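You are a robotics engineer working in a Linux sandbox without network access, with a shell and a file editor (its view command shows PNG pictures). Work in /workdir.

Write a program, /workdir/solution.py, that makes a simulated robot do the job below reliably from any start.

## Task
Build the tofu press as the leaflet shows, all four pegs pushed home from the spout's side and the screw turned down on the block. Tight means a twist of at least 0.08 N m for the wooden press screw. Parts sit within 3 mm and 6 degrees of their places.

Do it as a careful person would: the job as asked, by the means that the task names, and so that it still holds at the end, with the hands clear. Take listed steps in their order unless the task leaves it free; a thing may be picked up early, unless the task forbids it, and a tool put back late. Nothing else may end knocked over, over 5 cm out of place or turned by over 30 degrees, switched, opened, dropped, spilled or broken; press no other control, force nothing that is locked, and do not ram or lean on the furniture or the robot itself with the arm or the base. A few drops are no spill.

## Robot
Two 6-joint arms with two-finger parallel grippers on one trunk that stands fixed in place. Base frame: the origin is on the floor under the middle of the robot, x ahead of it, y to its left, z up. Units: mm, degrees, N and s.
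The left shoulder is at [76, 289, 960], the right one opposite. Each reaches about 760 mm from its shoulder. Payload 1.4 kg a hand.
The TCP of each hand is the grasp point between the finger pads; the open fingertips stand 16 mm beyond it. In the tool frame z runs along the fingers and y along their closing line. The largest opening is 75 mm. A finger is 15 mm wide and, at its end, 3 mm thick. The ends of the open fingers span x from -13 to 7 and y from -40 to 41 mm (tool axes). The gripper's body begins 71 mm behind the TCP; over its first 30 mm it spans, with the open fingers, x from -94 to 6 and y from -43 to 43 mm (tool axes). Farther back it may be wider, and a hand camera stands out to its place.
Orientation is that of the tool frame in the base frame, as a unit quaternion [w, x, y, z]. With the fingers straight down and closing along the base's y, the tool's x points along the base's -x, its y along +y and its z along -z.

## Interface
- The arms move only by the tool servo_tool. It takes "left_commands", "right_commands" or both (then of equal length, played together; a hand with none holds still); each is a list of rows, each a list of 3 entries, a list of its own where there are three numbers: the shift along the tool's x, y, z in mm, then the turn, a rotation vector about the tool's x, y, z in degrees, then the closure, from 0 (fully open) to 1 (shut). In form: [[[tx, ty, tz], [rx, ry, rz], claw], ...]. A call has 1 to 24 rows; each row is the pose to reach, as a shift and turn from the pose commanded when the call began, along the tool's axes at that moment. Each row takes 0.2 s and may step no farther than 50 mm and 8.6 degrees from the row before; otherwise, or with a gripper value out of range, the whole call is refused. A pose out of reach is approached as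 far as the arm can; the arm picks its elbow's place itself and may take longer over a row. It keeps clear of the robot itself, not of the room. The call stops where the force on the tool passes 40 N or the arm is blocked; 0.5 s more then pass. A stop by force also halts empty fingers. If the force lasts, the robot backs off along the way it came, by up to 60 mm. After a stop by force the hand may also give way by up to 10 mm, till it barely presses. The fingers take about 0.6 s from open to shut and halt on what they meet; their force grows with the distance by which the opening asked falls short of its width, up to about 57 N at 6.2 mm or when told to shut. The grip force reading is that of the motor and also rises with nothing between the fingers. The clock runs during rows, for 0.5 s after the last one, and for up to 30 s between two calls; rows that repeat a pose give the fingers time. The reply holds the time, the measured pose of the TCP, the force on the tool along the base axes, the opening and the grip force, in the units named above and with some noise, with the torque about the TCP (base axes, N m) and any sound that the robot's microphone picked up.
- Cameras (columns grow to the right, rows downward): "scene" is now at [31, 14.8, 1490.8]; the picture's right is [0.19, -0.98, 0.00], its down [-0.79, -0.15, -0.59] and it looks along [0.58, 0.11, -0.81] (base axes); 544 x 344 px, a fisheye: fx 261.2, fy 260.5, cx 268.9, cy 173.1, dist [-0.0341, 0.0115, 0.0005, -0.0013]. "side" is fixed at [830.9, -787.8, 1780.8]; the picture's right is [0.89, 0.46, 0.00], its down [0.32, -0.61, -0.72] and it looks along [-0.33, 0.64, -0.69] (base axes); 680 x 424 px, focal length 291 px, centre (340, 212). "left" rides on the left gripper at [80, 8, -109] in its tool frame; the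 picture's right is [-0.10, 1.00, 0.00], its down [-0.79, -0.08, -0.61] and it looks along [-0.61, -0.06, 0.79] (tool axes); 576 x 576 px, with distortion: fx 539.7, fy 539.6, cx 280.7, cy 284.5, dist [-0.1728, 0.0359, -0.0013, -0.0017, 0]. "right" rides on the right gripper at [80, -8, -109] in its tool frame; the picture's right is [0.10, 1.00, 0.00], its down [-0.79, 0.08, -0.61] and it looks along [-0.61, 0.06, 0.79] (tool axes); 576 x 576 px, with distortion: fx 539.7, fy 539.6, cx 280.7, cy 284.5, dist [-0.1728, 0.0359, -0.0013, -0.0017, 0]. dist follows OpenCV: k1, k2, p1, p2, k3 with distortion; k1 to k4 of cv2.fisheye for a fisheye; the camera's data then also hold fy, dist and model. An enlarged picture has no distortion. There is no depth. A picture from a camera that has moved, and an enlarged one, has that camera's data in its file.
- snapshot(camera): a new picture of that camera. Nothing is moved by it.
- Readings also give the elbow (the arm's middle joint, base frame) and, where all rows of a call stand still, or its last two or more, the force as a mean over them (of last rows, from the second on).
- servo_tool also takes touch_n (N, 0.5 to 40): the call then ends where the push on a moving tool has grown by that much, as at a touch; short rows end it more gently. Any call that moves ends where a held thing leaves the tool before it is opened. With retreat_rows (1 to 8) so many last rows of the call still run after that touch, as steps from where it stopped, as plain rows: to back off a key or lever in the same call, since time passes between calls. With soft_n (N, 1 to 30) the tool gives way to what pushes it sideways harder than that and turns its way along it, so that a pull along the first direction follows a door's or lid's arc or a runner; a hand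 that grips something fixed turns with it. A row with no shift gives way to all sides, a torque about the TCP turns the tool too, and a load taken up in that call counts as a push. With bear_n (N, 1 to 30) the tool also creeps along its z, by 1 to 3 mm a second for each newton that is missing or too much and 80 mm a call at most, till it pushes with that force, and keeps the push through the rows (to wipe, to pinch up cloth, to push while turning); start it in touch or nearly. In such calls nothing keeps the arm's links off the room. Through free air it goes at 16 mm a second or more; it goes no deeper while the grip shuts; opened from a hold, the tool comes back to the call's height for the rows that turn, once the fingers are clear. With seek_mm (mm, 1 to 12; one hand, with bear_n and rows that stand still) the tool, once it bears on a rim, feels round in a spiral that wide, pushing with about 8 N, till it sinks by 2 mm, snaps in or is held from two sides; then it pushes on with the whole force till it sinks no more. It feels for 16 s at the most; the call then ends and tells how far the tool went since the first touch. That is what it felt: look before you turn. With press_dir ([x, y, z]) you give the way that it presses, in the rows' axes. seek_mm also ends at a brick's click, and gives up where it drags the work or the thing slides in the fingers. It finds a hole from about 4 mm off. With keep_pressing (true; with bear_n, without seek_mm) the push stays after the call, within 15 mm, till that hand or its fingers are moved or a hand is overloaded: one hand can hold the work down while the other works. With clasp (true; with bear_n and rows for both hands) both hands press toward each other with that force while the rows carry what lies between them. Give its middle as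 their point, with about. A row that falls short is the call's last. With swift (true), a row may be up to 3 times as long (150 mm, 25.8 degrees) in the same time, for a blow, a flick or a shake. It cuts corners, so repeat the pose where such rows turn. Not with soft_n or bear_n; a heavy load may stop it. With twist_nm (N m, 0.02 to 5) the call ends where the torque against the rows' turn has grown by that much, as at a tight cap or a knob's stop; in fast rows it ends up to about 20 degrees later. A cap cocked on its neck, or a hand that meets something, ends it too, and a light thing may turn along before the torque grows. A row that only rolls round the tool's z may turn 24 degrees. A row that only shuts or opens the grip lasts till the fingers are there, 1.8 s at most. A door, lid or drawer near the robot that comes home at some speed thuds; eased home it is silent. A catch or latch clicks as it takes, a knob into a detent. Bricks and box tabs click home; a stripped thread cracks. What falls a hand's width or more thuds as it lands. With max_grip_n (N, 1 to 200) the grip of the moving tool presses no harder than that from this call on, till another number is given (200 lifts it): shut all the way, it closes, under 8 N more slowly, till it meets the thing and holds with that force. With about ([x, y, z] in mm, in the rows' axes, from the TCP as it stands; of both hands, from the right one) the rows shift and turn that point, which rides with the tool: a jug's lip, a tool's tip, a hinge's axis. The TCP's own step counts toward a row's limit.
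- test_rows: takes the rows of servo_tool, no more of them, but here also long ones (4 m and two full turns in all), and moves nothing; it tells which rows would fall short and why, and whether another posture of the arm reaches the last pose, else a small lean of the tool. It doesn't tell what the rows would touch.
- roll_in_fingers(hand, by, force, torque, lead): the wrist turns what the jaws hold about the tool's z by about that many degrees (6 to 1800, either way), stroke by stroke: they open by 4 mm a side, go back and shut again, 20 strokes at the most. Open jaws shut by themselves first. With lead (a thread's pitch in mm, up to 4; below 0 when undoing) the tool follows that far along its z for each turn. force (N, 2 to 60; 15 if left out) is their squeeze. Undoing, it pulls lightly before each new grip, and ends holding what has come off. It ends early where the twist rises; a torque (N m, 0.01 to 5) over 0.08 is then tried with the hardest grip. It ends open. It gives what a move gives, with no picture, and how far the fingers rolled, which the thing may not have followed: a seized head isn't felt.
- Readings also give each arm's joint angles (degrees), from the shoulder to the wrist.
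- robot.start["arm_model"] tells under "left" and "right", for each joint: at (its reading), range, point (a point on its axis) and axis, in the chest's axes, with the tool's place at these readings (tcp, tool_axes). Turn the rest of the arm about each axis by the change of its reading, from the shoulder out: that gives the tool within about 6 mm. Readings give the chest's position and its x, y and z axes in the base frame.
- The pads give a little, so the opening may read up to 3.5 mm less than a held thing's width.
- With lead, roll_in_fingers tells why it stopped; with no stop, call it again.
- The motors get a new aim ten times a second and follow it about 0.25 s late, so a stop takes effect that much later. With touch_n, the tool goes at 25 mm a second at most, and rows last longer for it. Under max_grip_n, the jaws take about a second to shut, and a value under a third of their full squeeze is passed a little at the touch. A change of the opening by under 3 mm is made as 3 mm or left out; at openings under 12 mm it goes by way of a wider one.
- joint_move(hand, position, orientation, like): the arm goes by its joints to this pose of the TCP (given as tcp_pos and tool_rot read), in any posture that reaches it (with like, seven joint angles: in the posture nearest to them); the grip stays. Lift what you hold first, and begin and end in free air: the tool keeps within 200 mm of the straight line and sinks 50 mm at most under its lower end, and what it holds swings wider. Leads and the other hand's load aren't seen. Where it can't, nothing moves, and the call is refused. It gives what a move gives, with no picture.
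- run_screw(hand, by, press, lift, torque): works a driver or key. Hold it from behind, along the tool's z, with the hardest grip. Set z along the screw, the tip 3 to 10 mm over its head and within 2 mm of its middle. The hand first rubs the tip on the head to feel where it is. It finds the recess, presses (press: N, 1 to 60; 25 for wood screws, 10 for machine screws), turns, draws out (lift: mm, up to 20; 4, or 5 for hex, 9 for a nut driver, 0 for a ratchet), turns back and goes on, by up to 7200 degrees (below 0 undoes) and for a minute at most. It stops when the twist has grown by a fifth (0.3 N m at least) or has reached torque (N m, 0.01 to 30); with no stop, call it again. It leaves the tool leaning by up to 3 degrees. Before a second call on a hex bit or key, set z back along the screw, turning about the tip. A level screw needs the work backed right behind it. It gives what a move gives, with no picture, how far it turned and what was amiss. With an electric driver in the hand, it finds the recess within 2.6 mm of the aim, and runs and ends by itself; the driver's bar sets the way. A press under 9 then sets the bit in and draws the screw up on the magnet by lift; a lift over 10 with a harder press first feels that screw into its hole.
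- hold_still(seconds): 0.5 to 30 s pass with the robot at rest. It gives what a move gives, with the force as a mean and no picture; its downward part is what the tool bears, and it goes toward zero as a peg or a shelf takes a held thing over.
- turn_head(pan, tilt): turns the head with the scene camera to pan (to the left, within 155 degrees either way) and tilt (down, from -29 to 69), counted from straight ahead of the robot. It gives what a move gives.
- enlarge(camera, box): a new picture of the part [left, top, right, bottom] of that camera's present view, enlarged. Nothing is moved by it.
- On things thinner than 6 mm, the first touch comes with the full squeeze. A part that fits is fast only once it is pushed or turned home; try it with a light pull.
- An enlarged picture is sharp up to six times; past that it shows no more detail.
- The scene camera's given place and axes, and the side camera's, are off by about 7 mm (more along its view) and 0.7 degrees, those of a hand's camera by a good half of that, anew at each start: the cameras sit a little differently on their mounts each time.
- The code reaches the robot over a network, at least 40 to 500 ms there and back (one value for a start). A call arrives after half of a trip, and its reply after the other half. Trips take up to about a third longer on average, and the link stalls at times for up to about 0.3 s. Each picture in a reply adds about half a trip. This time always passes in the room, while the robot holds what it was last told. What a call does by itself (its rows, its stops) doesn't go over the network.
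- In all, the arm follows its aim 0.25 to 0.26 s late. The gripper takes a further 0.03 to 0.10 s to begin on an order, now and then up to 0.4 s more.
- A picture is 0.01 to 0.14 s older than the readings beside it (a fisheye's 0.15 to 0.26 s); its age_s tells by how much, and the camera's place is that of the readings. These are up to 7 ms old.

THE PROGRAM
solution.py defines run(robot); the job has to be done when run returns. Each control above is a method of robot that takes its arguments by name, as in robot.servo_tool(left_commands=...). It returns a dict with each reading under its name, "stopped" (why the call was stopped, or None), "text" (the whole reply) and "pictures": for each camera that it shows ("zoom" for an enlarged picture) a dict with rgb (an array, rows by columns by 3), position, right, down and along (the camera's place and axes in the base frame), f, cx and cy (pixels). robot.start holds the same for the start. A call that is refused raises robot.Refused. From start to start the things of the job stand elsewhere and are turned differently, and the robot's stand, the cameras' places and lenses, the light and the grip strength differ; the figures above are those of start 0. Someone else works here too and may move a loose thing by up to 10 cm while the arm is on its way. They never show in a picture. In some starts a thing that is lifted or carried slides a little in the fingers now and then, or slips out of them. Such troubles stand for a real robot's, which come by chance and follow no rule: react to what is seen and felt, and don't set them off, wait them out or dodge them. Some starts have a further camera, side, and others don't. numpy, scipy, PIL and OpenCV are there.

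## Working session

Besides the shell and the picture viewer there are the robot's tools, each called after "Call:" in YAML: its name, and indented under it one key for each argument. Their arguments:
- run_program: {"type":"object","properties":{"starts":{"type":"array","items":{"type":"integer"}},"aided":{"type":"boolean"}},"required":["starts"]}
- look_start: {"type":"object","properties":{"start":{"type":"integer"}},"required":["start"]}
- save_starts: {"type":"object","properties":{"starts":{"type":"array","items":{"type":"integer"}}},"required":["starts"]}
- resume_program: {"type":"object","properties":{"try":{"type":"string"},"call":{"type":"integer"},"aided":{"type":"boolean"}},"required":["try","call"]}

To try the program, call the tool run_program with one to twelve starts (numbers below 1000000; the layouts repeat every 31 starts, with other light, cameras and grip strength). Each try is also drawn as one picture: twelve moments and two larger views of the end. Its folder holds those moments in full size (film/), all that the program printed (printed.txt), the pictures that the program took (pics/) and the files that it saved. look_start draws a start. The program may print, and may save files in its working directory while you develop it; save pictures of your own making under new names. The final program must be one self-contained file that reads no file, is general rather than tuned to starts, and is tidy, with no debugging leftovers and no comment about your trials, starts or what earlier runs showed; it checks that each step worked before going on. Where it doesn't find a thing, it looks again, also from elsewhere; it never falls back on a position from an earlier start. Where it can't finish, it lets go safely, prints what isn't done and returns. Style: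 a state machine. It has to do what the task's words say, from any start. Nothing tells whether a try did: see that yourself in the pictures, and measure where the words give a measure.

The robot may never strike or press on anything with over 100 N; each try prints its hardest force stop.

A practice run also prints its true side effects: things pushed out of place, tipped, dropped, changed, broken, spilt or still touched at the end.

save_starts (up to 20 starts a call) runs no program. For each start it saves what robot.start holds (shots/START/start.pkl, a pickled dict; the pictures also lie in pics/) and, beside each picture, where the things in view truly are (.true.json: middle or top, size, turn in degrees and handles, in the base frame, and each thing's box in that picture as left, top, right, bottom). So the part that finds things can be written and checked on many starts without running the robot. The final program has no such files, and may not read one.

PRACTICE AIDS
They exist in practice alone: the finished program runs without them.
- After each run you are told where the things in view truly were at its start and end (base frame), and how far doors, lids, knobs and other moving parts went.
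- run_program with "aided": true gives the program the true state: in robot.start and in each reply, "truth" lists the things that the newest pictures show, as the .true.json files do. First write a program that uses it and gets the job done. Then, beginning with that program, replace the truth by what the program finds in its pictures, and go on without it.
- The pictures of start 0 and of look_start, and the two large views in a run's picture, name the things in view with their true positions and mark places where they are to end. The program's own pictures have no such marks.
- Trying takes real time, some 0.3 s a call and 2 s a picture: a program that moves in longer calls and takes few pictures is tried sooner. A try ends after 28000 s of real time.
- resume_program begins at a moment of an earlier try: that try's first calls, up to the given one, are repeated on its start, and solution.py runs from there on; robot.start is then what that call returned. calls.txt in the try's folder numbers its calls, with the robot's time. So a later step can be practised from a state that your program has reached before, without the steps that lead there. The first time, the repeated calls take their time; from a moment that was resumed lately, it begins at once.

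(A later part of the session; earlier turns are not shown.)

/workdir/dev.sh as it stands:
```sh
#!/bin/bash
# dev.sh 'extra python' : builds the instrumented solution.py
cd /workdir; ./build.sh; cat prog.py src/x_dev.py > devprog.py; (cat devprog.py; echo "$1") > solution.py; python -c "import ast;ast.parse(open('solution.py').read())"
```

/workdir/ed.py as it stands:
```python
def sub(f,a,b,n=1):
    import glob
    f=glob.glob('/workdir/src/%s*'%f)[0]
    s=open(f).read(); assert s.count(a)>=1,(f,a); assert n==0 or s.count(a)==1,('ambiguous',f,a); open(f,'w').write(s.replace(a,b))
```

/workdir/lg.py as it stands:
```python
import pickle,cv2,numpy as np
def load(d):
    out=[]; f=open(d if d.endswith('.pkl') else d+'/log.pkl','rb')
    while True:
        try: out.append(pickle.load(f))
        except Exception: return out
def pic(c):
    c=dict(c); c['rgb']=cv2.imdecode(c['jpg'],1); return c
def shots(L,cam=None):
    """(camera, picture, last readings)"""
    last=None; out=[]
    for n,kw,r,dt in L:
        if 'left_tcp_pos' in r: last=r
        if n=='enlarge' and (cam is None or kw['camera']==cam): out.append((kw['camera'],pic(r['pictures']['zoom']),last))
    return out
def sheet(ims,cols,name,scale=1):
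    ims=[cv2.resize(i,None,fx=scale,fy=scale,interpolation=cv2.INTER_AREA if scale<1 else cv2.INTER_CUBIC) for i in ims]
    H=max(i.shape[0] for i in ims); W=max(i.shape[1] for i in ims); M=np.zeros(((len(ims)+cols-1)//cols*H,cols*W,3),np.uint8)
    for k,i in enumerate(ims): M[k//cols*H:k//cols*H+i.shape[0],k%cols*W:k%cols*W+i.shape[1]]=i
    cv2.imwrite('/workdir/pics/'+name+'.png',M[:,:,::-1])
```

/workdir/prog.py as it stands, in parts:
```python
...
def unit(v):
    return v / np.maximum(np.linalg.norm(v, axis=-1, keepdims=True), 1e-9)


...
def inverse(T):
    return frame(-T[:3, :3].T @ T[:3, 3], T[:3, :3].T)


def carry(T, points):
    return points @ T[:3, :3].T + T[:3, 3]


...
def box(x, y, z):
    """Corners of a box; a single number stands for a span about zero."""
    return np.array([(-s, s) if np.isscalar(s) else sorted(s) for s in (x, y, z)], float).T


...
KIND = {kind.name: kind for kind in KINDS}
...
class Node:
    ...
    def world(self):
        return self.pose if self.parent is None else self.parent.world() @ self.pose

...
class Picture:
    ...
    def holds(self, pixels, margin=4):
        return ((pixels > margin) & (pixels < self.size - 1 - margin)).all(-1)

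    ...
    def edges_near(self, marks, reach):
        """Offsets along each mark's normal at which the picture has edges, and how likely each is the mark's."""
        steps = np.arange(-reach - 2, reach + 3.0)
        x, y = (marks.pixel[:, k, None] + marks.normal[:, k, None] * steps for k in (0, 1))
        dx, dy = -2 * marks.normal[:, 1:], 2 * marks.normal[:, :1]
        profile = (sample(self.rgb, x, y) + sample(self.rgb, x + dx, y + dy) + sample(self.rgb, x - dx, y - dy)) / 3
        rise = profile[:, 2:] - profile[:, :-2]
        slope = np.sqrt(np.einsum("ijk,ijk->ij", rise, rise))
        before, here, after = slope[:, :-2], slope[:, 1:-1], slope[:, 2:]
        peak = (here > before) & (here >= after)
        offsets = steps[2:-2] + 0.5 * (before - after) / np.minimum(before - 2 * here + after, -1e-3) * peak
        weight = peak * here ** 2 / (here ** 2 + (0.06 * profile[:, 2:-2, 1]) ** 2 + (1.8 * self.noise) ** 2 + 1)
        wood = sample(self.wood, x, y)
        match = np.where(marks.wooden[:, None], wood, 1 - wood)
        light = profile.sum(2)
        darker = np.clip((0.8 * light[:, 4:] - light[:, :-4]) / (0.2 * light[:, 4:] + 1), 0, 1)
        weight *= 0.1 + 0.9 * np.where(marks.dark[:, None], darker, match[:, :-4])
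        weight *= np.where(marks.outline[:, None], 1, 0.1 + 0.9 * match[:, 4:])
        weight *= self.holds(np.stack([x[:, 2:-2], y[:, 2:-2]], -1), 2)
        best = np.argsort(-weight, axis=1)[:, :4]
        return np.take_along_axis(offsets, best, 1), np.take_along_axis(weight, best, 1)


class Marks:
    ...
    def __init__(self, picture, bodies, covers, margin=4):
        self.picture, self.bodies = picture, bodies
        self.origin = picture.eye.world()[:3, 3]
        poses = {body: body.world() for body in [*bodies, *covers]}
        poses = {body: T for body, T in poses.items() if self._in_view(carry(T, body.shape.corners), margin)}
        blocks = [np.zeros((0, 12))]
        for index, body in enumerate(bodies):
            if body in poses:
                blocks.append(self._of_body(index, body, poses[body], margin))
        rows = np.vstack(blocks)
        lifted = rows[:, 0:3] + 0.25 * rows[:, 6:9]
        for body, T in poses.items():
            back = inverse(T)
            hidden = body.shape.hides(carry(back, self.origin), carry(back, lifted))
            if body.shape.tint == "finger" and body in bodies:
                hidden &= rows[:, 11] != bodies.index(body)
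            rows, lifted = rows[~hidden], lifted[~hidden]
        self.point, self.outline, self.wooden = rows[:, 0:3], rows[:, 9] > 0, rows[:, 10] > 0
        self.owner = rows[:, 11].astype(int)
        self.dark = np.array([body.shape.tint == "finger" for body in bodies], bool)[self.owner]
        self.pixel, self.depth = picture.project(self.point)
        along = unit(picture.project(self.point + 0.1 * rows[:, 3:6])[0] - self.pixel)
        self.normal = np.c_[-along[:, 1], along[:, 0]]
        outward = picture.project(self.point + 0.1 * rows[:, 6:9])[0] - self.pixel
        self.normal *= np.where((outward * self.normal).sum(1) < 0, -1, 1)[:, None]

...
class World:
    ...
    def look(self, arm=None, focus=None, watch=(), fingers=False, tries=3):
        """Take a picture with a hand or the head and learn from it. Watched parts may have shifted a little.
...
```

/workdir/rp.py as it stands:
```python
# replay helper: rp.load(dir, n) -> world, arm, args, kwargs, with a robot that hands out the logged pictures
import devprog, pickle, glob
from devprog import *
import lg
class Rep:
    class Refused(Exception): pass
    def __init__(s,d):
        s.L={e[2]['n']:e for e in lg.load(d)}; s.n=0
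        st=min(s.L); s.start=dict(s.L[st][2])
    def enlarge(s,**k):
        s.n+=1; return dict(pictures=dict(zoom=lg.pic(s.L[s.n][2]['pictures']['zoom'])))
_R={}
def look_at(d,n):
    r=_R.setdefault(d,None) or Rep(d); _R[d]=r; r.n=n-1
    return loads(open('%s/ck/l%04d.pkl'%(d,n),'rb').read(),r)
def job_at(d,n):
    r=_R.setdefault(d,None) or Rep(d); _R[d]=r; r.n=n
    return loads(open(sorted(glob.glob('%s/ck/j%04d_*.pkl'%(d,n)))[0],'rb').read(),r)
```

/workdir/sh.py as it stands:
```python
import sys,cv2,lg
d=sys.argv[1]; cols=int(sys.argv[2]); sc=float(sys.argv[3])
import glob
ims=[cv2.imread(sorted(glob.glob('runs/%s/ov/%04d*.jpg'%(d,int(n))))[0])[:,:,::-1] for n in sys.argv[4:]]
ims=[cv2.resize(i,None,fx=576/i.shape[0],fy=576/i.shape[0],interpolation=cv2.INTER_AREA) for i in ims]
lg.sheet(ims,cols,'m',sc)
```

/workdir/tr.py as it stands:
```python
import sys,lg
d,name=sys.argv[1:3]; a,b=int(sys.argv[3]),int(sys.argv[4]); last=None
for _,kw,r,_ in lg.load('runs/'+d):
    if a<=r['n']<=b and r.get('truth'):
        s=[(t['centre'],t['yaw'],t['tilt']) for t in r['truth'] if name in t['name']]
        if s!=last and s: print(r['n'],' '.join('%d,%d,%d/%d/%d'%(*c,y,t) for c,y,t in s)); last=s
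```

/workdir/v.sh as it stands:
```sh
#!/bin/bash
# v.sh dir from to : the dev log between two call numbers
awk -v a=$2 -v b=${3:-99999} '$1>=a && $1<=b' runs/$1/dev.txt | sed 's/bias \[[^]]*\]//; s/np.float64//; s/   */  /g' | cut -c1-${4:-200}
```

```bash
cd /workdir; python sh.py 015_start8 3 1 493 495 400; ./v.sh 015_start8 390 403 170 | sed 's/ F \[/F[/'; python - <<'E'
import lg,numpy as np
L={e[2]['n']:e for e in lg.load('runs/015_start1')}
for n in (117,120,121):
    r=L[n][2]; print(n,r['left_joint angles'],r['left_tcp_pos'],[ (np.round(x[0],1).tolist(),np.round(x[1],1).tolist()) for x in L[n][1]['left_commands'][-2:]]); 
print(L[120][2]['text'][-420:])
print([t for t in L[120][2]['truth'] if 'screw' in t['name'] or 'peg' in t['name']][-2:])
E
```

```text
 390  670.0  look left 0.3s left:68 base:72 uprig:79 lid:71 long:55 long:52 end:49 block:49 peg:74 hand [ 0.6  0.2 -0.5][ 0.1 -0.2  0.1] | 
 390  670.0 SEATED peg [-8.6  1.3 -1.1] [-0.  -0.1 -0.1]
 390  670.0 CHOOSE
 390  670.0 PUSH_HOME
 391  674.9  move l 17 err [ 0.7 -1.2  1.2] [ 0.3 -0.6  0.2] F[0.1 1.5 1.7]  w 23.9
 393  684.8  move r 39 err [-0.1  3.6  5.8] [ 0.2 -0.1  0.2] F[-0.4 -3.1  0.9]  w 0.0
 394  684.8  look right 0.2s left:73 base:85 uprig:43 long:69 end:85 peg:61 hand [-2.2  1.7 -1.1][ 0.3 -0.1  0.1] | 
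 395  686.8  move r 4 err [0.2 3.5 6.9] [ 0.6 -0.3  0.4] F[ 0.9  2.9 -1. ]  w 0.0
 396  688.1  move r 2 err [-1.6 -1.9 -1.3] [-0.1  0.1 -0.1] F[0.7 0.2 0.6]  w 0.0
 397  689.1  move r 1 err [-0.8 -2.1 -0.7] [-0.2  0.1 -0.2] F[-0.8 -2.1  1.1]  w 0.0
 398  690.2  move r 1 err [0.8 0.5 1.6] [ 0.1 -0.2  0. ] F[0.5 1.3 0.3]  w 0.0
 399  692.0  move r 5 err [-2.3  0.7 -4.7] [-0.4  0.4  0.6] push [ 1.  -0.1 -0. ] F[-4.3 -1.6  0.8]  w 0.0
 400  693.3  move r 2 err [-1.1  0.5 -3.2] [0.2 0.3 0.3] push [ 3.  -0.2 -0. ] F[-5.2 -0.1 -1. ]  w 0.0
 401  695.3  move r 6 err [ 0.3 -1.7 -3.4] [-0.  0.  0.2] F[ 0.4 -0.3 -0.2]  w 0.0
 402  695.3  look right 0.3s left:84 base:85 uprig!28 long:65 end:76 peg:66 hand [ 1.8 -1.  -1.3][-0.  -0.  -0.2] | 
 403  695.3  look head 0.2s left:78 base:69 uprig:86 lid:60 long:75 long:45 end:84 block:73  | 
 403  695.3 TROUBLE: the peg is not where it was expected
 403  695.3 TROUBLE
 403  695.3 RECOVER
117 [49.4, 52.3, 0.0, 56.8, 35.1, 112.9, 47.8] [474.6, -130.2, 885.9] [([11.6, 7.9, 17.6], [-0.8, 0.4, -0.8]), ([5.2, 0.2, 7.1], [0.3, -0.2, -0.5])]
120 [51.9, 75.5, 0.0, 16.5, 62.6, 120.1, 46.3] [471.6, -133.8, 853.4] [([46.0, 23.4, 27.7], [-14.1, 4.3, 11.8]), ([36.0, 19.8, 24.1], [-13.1, 3.6, 10.3])]
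121 [51.8, 71.9, 0.0, 26.4, 55.2, 120.7, 46.0] [475.4, -135.0, 843.4] [([-18.0, -15.3, -1.9], [3.6, -4.1, -2.8]), ([-18.0, -15.3, -1.9], [3.6, -4.1, -2.8])]
0.0, 1.0, -0.002]
right_force: [0.0, 0.3, -0.2]
right_ft_torque: [-0.01, 0.06, 0.0]
right_gripper_width: 72.9
right_grasp_force: 0.0
right_joint angles: [-47.3, 9.6, 0.0, 87.5, 82.9, 90.1, -47.3]
right_elbow: [102.9, -346.9, 1219.9]
left joints allow a turn about the tool's z of: [0.0, -70.0]
chest position: [0.0, -0.1, 960.0]
chest axes: [[1.0, 0.0, 0.0], [0.0, 1.0, 0.0], [0.0, 0.0, 1.0]]
head pan, tilt: [0.1, 52.1]
[{'name': 'locking peg', 'centre': [369.0, 248.0, 755.0], 'size': [17.0, 17.0, 70.0], 'yaw': -88.0, 'tilt': 90, 'foot_top_z': [747.0, 764.0]}, {'name': 'wooden press screw', 'centre': [357.0, -550.0, 749.0], 'size': [58.0, 18.0, 64.0], 'yaw': -70.0, 'tilt': 90, 'foot_top_z': [740.0, 758.0]}]Traceback (most recent call last):
  File "/workdir/sh.py", line 4, in <module>
    ims=[cv2.imread(sorted(glob.glob('runs/%s/ov/%04d*.jpg'%(d,int(n))))[0])[:,:,::-1] for n in sys.argv[4:]]
                    ~~~~~~~~~~~~~~~~~~~~~~~~~~~~~~~~~~~~~~~~~~~~~~~~~~~~^^^
IndexError: list index out of range
```

View /workdir/pics/m.png

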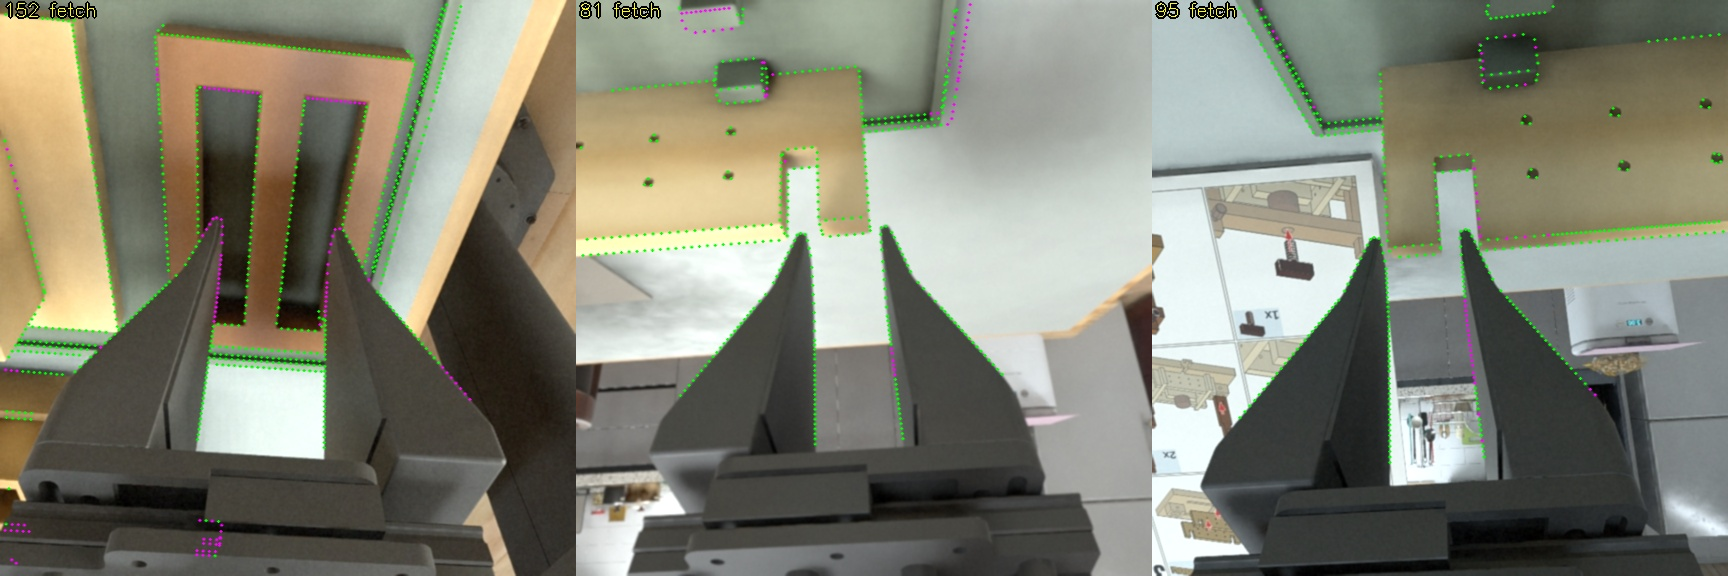

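```bash
cd /workdir; python sh.py 015_start8 3 1 493 495 402
```

```text
(no output)
```

View /workdir/pics/m.png

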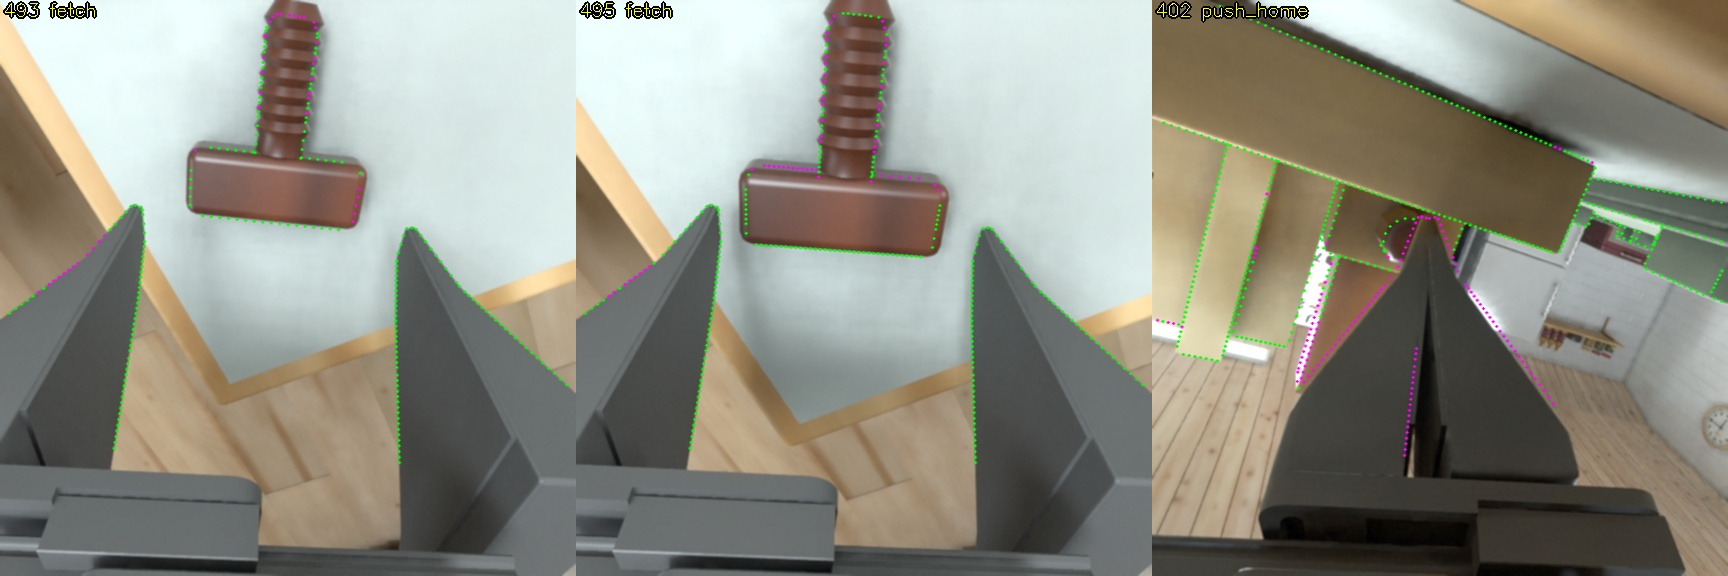

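```bash
cd /workdir; for s in 1 13 8 3; do awk '/ DRAG/{p=1} p&&/CHOOSE/{exit} p' runs/015_start$s/dev.txt | sed 's/bias \[[^]]*\]//; s/   */ /g' | grep "push\|look" | sed 's/look.*hand/hand/' | cut -c1-150; grep "PLAN base" runs/015_start$s/dev.txt | cut -c1-80; done; cat m1.py; python tr.py 015_start13 peg 480 704 | cut -c1-60 | tail -8
```

```text
 49 111.4 move l 11 err [ 4.4 -1.3 -2.9] [-0.2 0.1 -1.1] push [-7.2 -2. 0. ] F [8.4 3.3 4. ] w 49.9
 53 116.4 hand [-0.4 0.5 -0.1][ 0. -0.1 -0.1] | base[7.7 4.9 0. ][0. 0. 1.4]
  38   87.5 PLAN base left cost 1.9 w49 [553.2  92.4 787.5] [ 0.6 -0.  -0.8] ste
 47 119.5 move l 16 err [-0.9 -7.4 -3.6] [-0. 0.6 -3.1] push [-7.5 -0.3 0. ] F [ 7.9 -0.6 4.2] w 49.9
 51 124.4 hand [-0.5 0.4 0.2][-0.1 -0.1 0.1] | base[8.2 4.3 0. ][0. 0. 1.5]
  38   96.7 PLAN base left cost 1.9 w49 [599.6  84.6 788.6] [ 0.6  0.  -0.8] ste
 71 162.4 move l 14 err [ 1.4 -6.9 -2.9] [ 0. 0.4 -2.8] push [-7.5 -0. -0. ] F [8.7 1. 3.8] w 50.0
 75 167.0 hand [0.2 0.6 0.8][-0. -0.2 0.1] | base[7. 1.3 0. ][ 0. -0. 1.]
  62  139.4 PLAN base left cost 1.9 w49 [585.2 184.7 785.7] [ 0.6 -0.  -0.8] ste
 85 190.7 move l 12 err [ 2.1 -3.2 -2.9] [ 0.4 0.2 -2.4] push [-7.4 0.7 0. ] F [ 9.5 -1.3 2.4] w 49.9
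 89 195.7 hand [0. 0.8 0.5][-0. -0.1 0. ] | base[ 7.2 -0.4 0. ][-0. -0. 1.]
  76  168.5 PLAN base left cost 1.9 w49 [568.6 148.7 788. ] [ 0.6  0.  -0.8] ste
from fake import *
for st in (1,3,4,6,7,8,9,10,11,13,15,16):
    j=make(st); w=j.world
    print(st,'base',w.base.world()[:3,3].round(),'%.0f'%heading(w.base.world()[:3,0]),'edge',np.polyval(w.edge,w.base.world()[1,3]).round(),'trays',[(t.world()[:2,3].round(),round(heading(t.world()[:3,0]))) for t in w.trays])
job=make(1); w=job.world; P=job.planner
for p in w.parts[:2]+w.parts[3:]: p.known=False
w.edge=vec(0,280); w.leaflet=Fixture(leaflet_room(0),w.table,frame((900,0,0)))
for y in (0,-50,-100):
  for x in (420,440,460,480,500):
    for p in w.parts[3:]: p.known=False; p.step=None
    w.base.pose=frame((x,y,0)); out=[]
    for s in STEPS:
        part=next(p for p in w.parts if p.kind is s.kind and not p.step)
        txt=[]
        for short in s.shorts[:2]:
            c=(P.seated(part,s,w.seat(s),None,short).costs+part.kind.grips[2]).min(1); txt.append('%s%.0f'%('LR'[c.argmin()],min(c.min(),99)))
        part.put(w.seat(s),[1]*6,w.base); part.known=True; part.step=s
        if s.kind.name=='peg':
            try: a,l=P.poke(part); txt.append('p'+a.name[0])
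            except Trouble: txt.append('p-')
        out.append(s.kind.name[:3]+':'+'/'.join(txt))
    print(y,x,' '.join(out))
685 435,-180,897/-97/94 444,69,897/-93/94 445,68,785/-92/90 
696 435,-180,897/-97/94 445,69,897/-93/94 445,68,785/-92/90 
697 435,-180,897/-97/94 444,69,897/-93/94 445,68,785/-92/90 
699 435,-180,897/-97/94 445,69,897/-93/94 445,68,785/-92/90 
700 434,-180,897/-97/94 444,69,897/-93/94 445,68,785/-92/90 
701 434,-180,897/-97/94 444,70,897/-93/94 445,68,785/-92/90 
702 433,-180,897/-98/94 444,69,897/-94/94 445,68,785/-92/90 
704 434,-180,897/-97/94 444,69,897/-93/94 445,68,785/-92/90 
```

```bash
cd /workdir; cat > mv.py <<'E'
# jumps of things in the truth that are not the part being handled
import sys,lg,numpy as np
for d in sys.argv[1:]:
    last={}; out=[]
    for _,kw,r,_ in lg.load('runs/'+d):
        for t in r.get('truth') or []:
            if t['name'] in('tofu press base',) or 'tray' in t['name']:
                c=np.array(t['centre'][:2]+[t['yaw']]); k=t['name']+str(c[1]>0)*('tray' in t['name'])
                if k not in last or np.abs(c-last[k]).max()>2.5: out.append('%d %s %s'%(r['n'],t['name'][-4:],c.astype(int).tolist())); last[k]=c
    print(d,'; '.join(out))
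E
python mv.py 015_start13 015_start1 015_start8; python - <<'E'
import lg
L={e[2]['n']:e for e in lg.load('runs/015_start13')}
for n in list(range(527,535))+list(range(696,703)): print(n,L[n][2].get('right_ft_torque'),L[n][2].get('right_force'),end='; ')
E
```

```text
015_start13 0 base [573, -50, -89]; 47 base [435, -57, -92]
015_start1 0 base [538, -38, -91]; 49 base [461, -60, -87]; 361 base [468, -62, -85]
015_start8 0 base [575, 59, -90]; 71 base [455, 53, -94]
527 [0.03, -0.05, 0.01] [-0.7, -0.4, -0.7]; 528 [0.07, -0.01, 0.03] [1.7, -0.4, 0.9]; 529 [-0.08, 0.0, 0.03] [2.6, 1.6, 0.3]; 530 [0.05, -0.02, 0.05] [-1.5, -1.7, -0.8]; 531 [0.1, 0.04, 0.01] [-1.2, -3.9, 0.7]; 532 [-0.05, 0.05, 0.05] [-2.3, -1.4, 0.9]; 533 [-0.06, -0.03, -0.01] [-2.4, -2.6, -0.2]; 534 [-0.11, 0.01, 0.02] [-0.2, -1.4, -0.5]; 696 [0.04, -0.02, 0.04] [-1.7, -0.5, 0.3]; 697 [0.04, 0.0, 0.02] [1.9, 1.0, 0.5]; 698 [0.05, 0.01, 0.03] [1.6, 1.5, 0.7]; 699 [0.01, 0.02, 0.05] [0.4, 0.9, 0.3]; 700 [0.02, -0.01, 0.04] [0.1, 0.6, 0.0]; 701 [0.12, -0.01, 0.03] [1.5, 0.1, 0.6]; 702 [0.06, -0.03, -0.01] [-1.4, -1.5, 0.1]; 
```

```bash
cd /workdir; cat > q4.py <<'E'
import rp, numpy as np, lg, sys, glob, pickle, time
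from rp import *
from collections import defaultdict
R=defaultdict(list)
for d in ('runs/015_start1','runs/015_start13','runs/015_start8','runs/015_start3'):
  for f in sorted(glob.glob(d+'/ck/l*.pkl')):
    n=int(f[-8:-4])
    w,arm,a,k=look_at(d,n)
    if arm is None or not k.get('watch') or n not in w.robot.L: continue
    p=k['watch'][0]
    if p.name not in sys.argv[1:]: continue
    p.shape=KIND[p.name].shape
    for q in w.parts: q.kind=KIND[q.name]; q.shape=q.kind.shape
    before=inverse(arm.pose)@p.world(); fits=[]
    old=w._fitted
    def ff(*x,**y): r=old(*x,**y); fits.append(r); return r
    w._fitted=ff; v=w.look(arm,*a,**k)
    after=inverse(arm.pose)@p.world(); e=carry(after,p.kind.centre)-carry(before,p.kind.centre)
    sc=[f.score[p] for f in fits if f.count.get(p,0)>=10]
    if sc: R[p.name,'held' if p.carried else 'seated' if p.step else 'loose'].append((sc[-1],*e))
    if p.name=='screw' and d[-1]=='8' and n>490: print(n,sc,e)
for k,v in R.items(): v=np.array(v); print(k,len(v),'score %.2f min %.2f'%(v[:,0].mean(),v[:,0].min()),'mean',v[:,1:].mean(0),'sd',v[:,1:].std(0))
E
export OMP_NUM_THREADS=1; python q4.py screw peg block; python - <<'E'
from ed import sub
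sub('10','''        if self.rounding:
            keep &= ~crease
        rows = rows[keep]
        rows[:, 12] = ~crease[keep]
''','''        if self.rounding:
            keep &= ~crease
        rows = rows[keep]
        rows[:, 12] = ~crease[keep]
        if self.rounding:
            flat, corner = rows[:, 12] + 0.0, (rows[:, 6:9] + rows[:, 9:12]) * (np.abs(rows[:, 6:9] * rows[:, 9:12]).sum(1) == 0)[:, None]
            normal = unit(np.cross(rows[:, 3:6], sight[keep]))
            normal *= np.sign((normal * corner).sum(1, keepdims=True))
            rows[:, :3] += self.rounding * (normal - corner)
            rows[:, 6:9] = rows[:, 9:12] = self.rounding * normal
''')
sub('10','''            flat, corner = rows[:, 12] + 0.0, (rows[:, 6:9] + rows[:, 9:12]) * (np.abs(rows[:, 6:9] * rows[:, 9:12]).sum(1) == 0)[:, None]
            normal = unit(np.cross(rows[:, 3:6], sight[keep]))
            normal *= np.sign((normal * corner).sum(1, keepdims=True))
            rows[:, :3] += self.rounding * (normal - corner)
            rows[:, 6:9] = rows[:, 9:12] = self.rounding * normal
''','''            soft = np.flatnonzero((np.abs(rows[:, 3:6]).max(1) == 1) & (np.abs(rows[:, :2]).max(1) >= self.boxes[0, 1, 0]))
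            corner, normal = rows[soft, 6:9] + rows[soft, 9:12], unit(np.cross(rows[soft, 3:6], eye - rows[soft, :3]))
            normal *= np.sign((normal * corner).sum(1, keepdims=True))
            rows[soft, :3] += self.rounding * (normal - corner)
            rows[soft, 6:9] = rows[soft, 9:12] = self.rounding * normal
''')
sub('20','''add=[box(8.5, 28.5, (44, 64))], rounding=2.0,''','''add=[box(9, 29, (44, 64))], rounding=3.0,''')
E
./dev.sh ''; python q4.py screw; python - <<'E'
from ed import sub
sub('30','''        weight *= self.holds(''','''        hue = profile / (light[..., None] + 20)
        inner, outer = (hue[:, np.clip(np.arange(2, len(steps) - 2) + k, 0, len(steps) - 1)] for k in (-4, 4))
        weight *= np.where(marks.glossy[:, None], np.clip(np.abs(inner - outer).sum(2) / 0.09, 0.2, 1), 1)
        weight *= self.holds(''')
sub('30','''        self.dark = np.array([body.shape.tint == "finger" for body in bodies], bool)[self.owner]
''','''        tints = np.array([body.shape.tint for body in bodies])[self.owner]
        self.dark, self.glossy = tints == "finger", (tints == "red") & self.outline
''')
E
./dev.sh ''; python q4.py screw peg block
```

```text
493 [0.5046967849706762] [-3.3 -2.2  3.8]
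495 [0.5684107700802324] [-1.6 -1.5  1.7]
507 [0.5739808436492383] [2.1 0.1 0. ]
509 [0.5560170854998053] [-1.2 -1.1 -0.2]
522 [0.5617858810572829] [ 0.8 -1.1  0.2]
524 [0.5421211215047255] [-1.9 -1.8  0.1]
('screw', 'loose') 17 score 0.58 min 0.46 mean [ 0.  -0.4  0.5] sd [1.5 1.  1.2]
('screw', 'held') 10 score 0.65 min 0.42 mean [-0.8  0.1  0.9] sd [1.4 0.1 1. ]
('block', 'loose') 15 score 0.82 min 0.47 mean [ 0.9  0.4 -0.1] sd [1.3 0.8 0.6]
('block', 'held') 19 score 0.75 min 0.54 mean [-0.2 -0.   0.2] sd [1.1 0.  1. ]
('block', 'seated') 3 score 0.78 min 0.65 mean [ 1.3 -0.1  0.2] sd [1.  0.4 0.4]
('peg', 'loose') 27 score 0.67 min 0.44 mean [-0.   0.2  0.4] sd [1.3 1.4 0.8]
('peg', 'held') 47 score 0.70 min 0.43 mean [ 0.2 -0.  -0.1] sd [0.4 0.1 0.4]
('peg', 'seated') 15 score 0.64 min 0.41 mean [ 0.7 -0.2 -0.2] sd [1.2 1.5 1. ]
('screw', 'seated') 24 score 0.60 min 0.45 mean [-0.8  0.1  0. ] sd [2.  1.6 1.3]
493 [0.5994701920528815] [-2.5 -2.2  1.8]
495 [0.6891988745998026] [-1.4 -1.6  0.1]
507 [0.5313256048056154] [ 2.8  0.3 -1.2]
509 [0.5502598792673498] [-1.1 -1.1 -0.2]
522 [0.5251135939189239] [ 1.3 -0.8 -0.8]
524 [0.5693490069916338] [ 0.7 -1.6 -3.4]
('screw', 'loose') 17 score 0.58 min 0.47 mean [ 0.5 -0.3 -0.3] sd [1.5 1.  1.1]
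('screw', 'held') 10 score 0.67 min 0.51 mean [ 0.6  0.1 -1.1] sd [1.1 0.2 1.4]
('screw', 'seated') 24 score 0.54 min 0.36 mean [-0.8  0.2 -0.2] sd [2.  1.5 1.2]
493 [0.5949015264489048] [-1.9 -2.1  0.9]
495 [0.6709985359953793] [-1.3 -1.7  0. ]
507 [0.5651766800800192] [ 2.1  0.7 -0.2]
509 [0.5229321080257435] [-1.1 -1.1 -0.4]
522 [0.5297987183930469] [ 1.3 -0.8 -0.9]
524 [0.5415585854539319] [-1.9 -1.7 -0.2]
('screw', 'loose') 17 score 0.57 min 0.47 mean [ 0.4 -0.3 -0.2] sd [1.4 1.  0.6]
('screw', 'held') 10 score 0.63 min 0.49 mean [ 0.6  0.1 -1.1] sd [1.1 0.2 1.4]
('block', 'loose') 15 score 0.82 min 0.47 mean [ 1.   0.3 -0.3] sd [1.4 0.8 0.7]
('block', 'held') 19 score 0.74 min 0.52 mean [ 0. -0. -0.] sd [0.6 0.  0.5]
('block', 'seated') 3 score 0.72 min 0.61 mean [ 1.3 -0.1  0.2] sd [1.  0.4 0.4]
('peg', 'loose') 27 score 0.65 min 0.43 mean [-0.   0.2  0.4] sd [1.3 1.4 0.8]
('peg', 'held') 47 score 0.67 min 0.42 mean [ 0.2 -0.  -0.1] sd [0.5 0.1 0.3]
('peg', 'seated') 15 score 0.56 min 0.33 mean [ 0.6 -0.2 -0.3] sd [1.3 1.4 1.1]
('screw', 'seated') 24 score 0.48 min 0.33 mean [-1.1  0.2 -0.4] sd [1.1 1.5 0.9]
```

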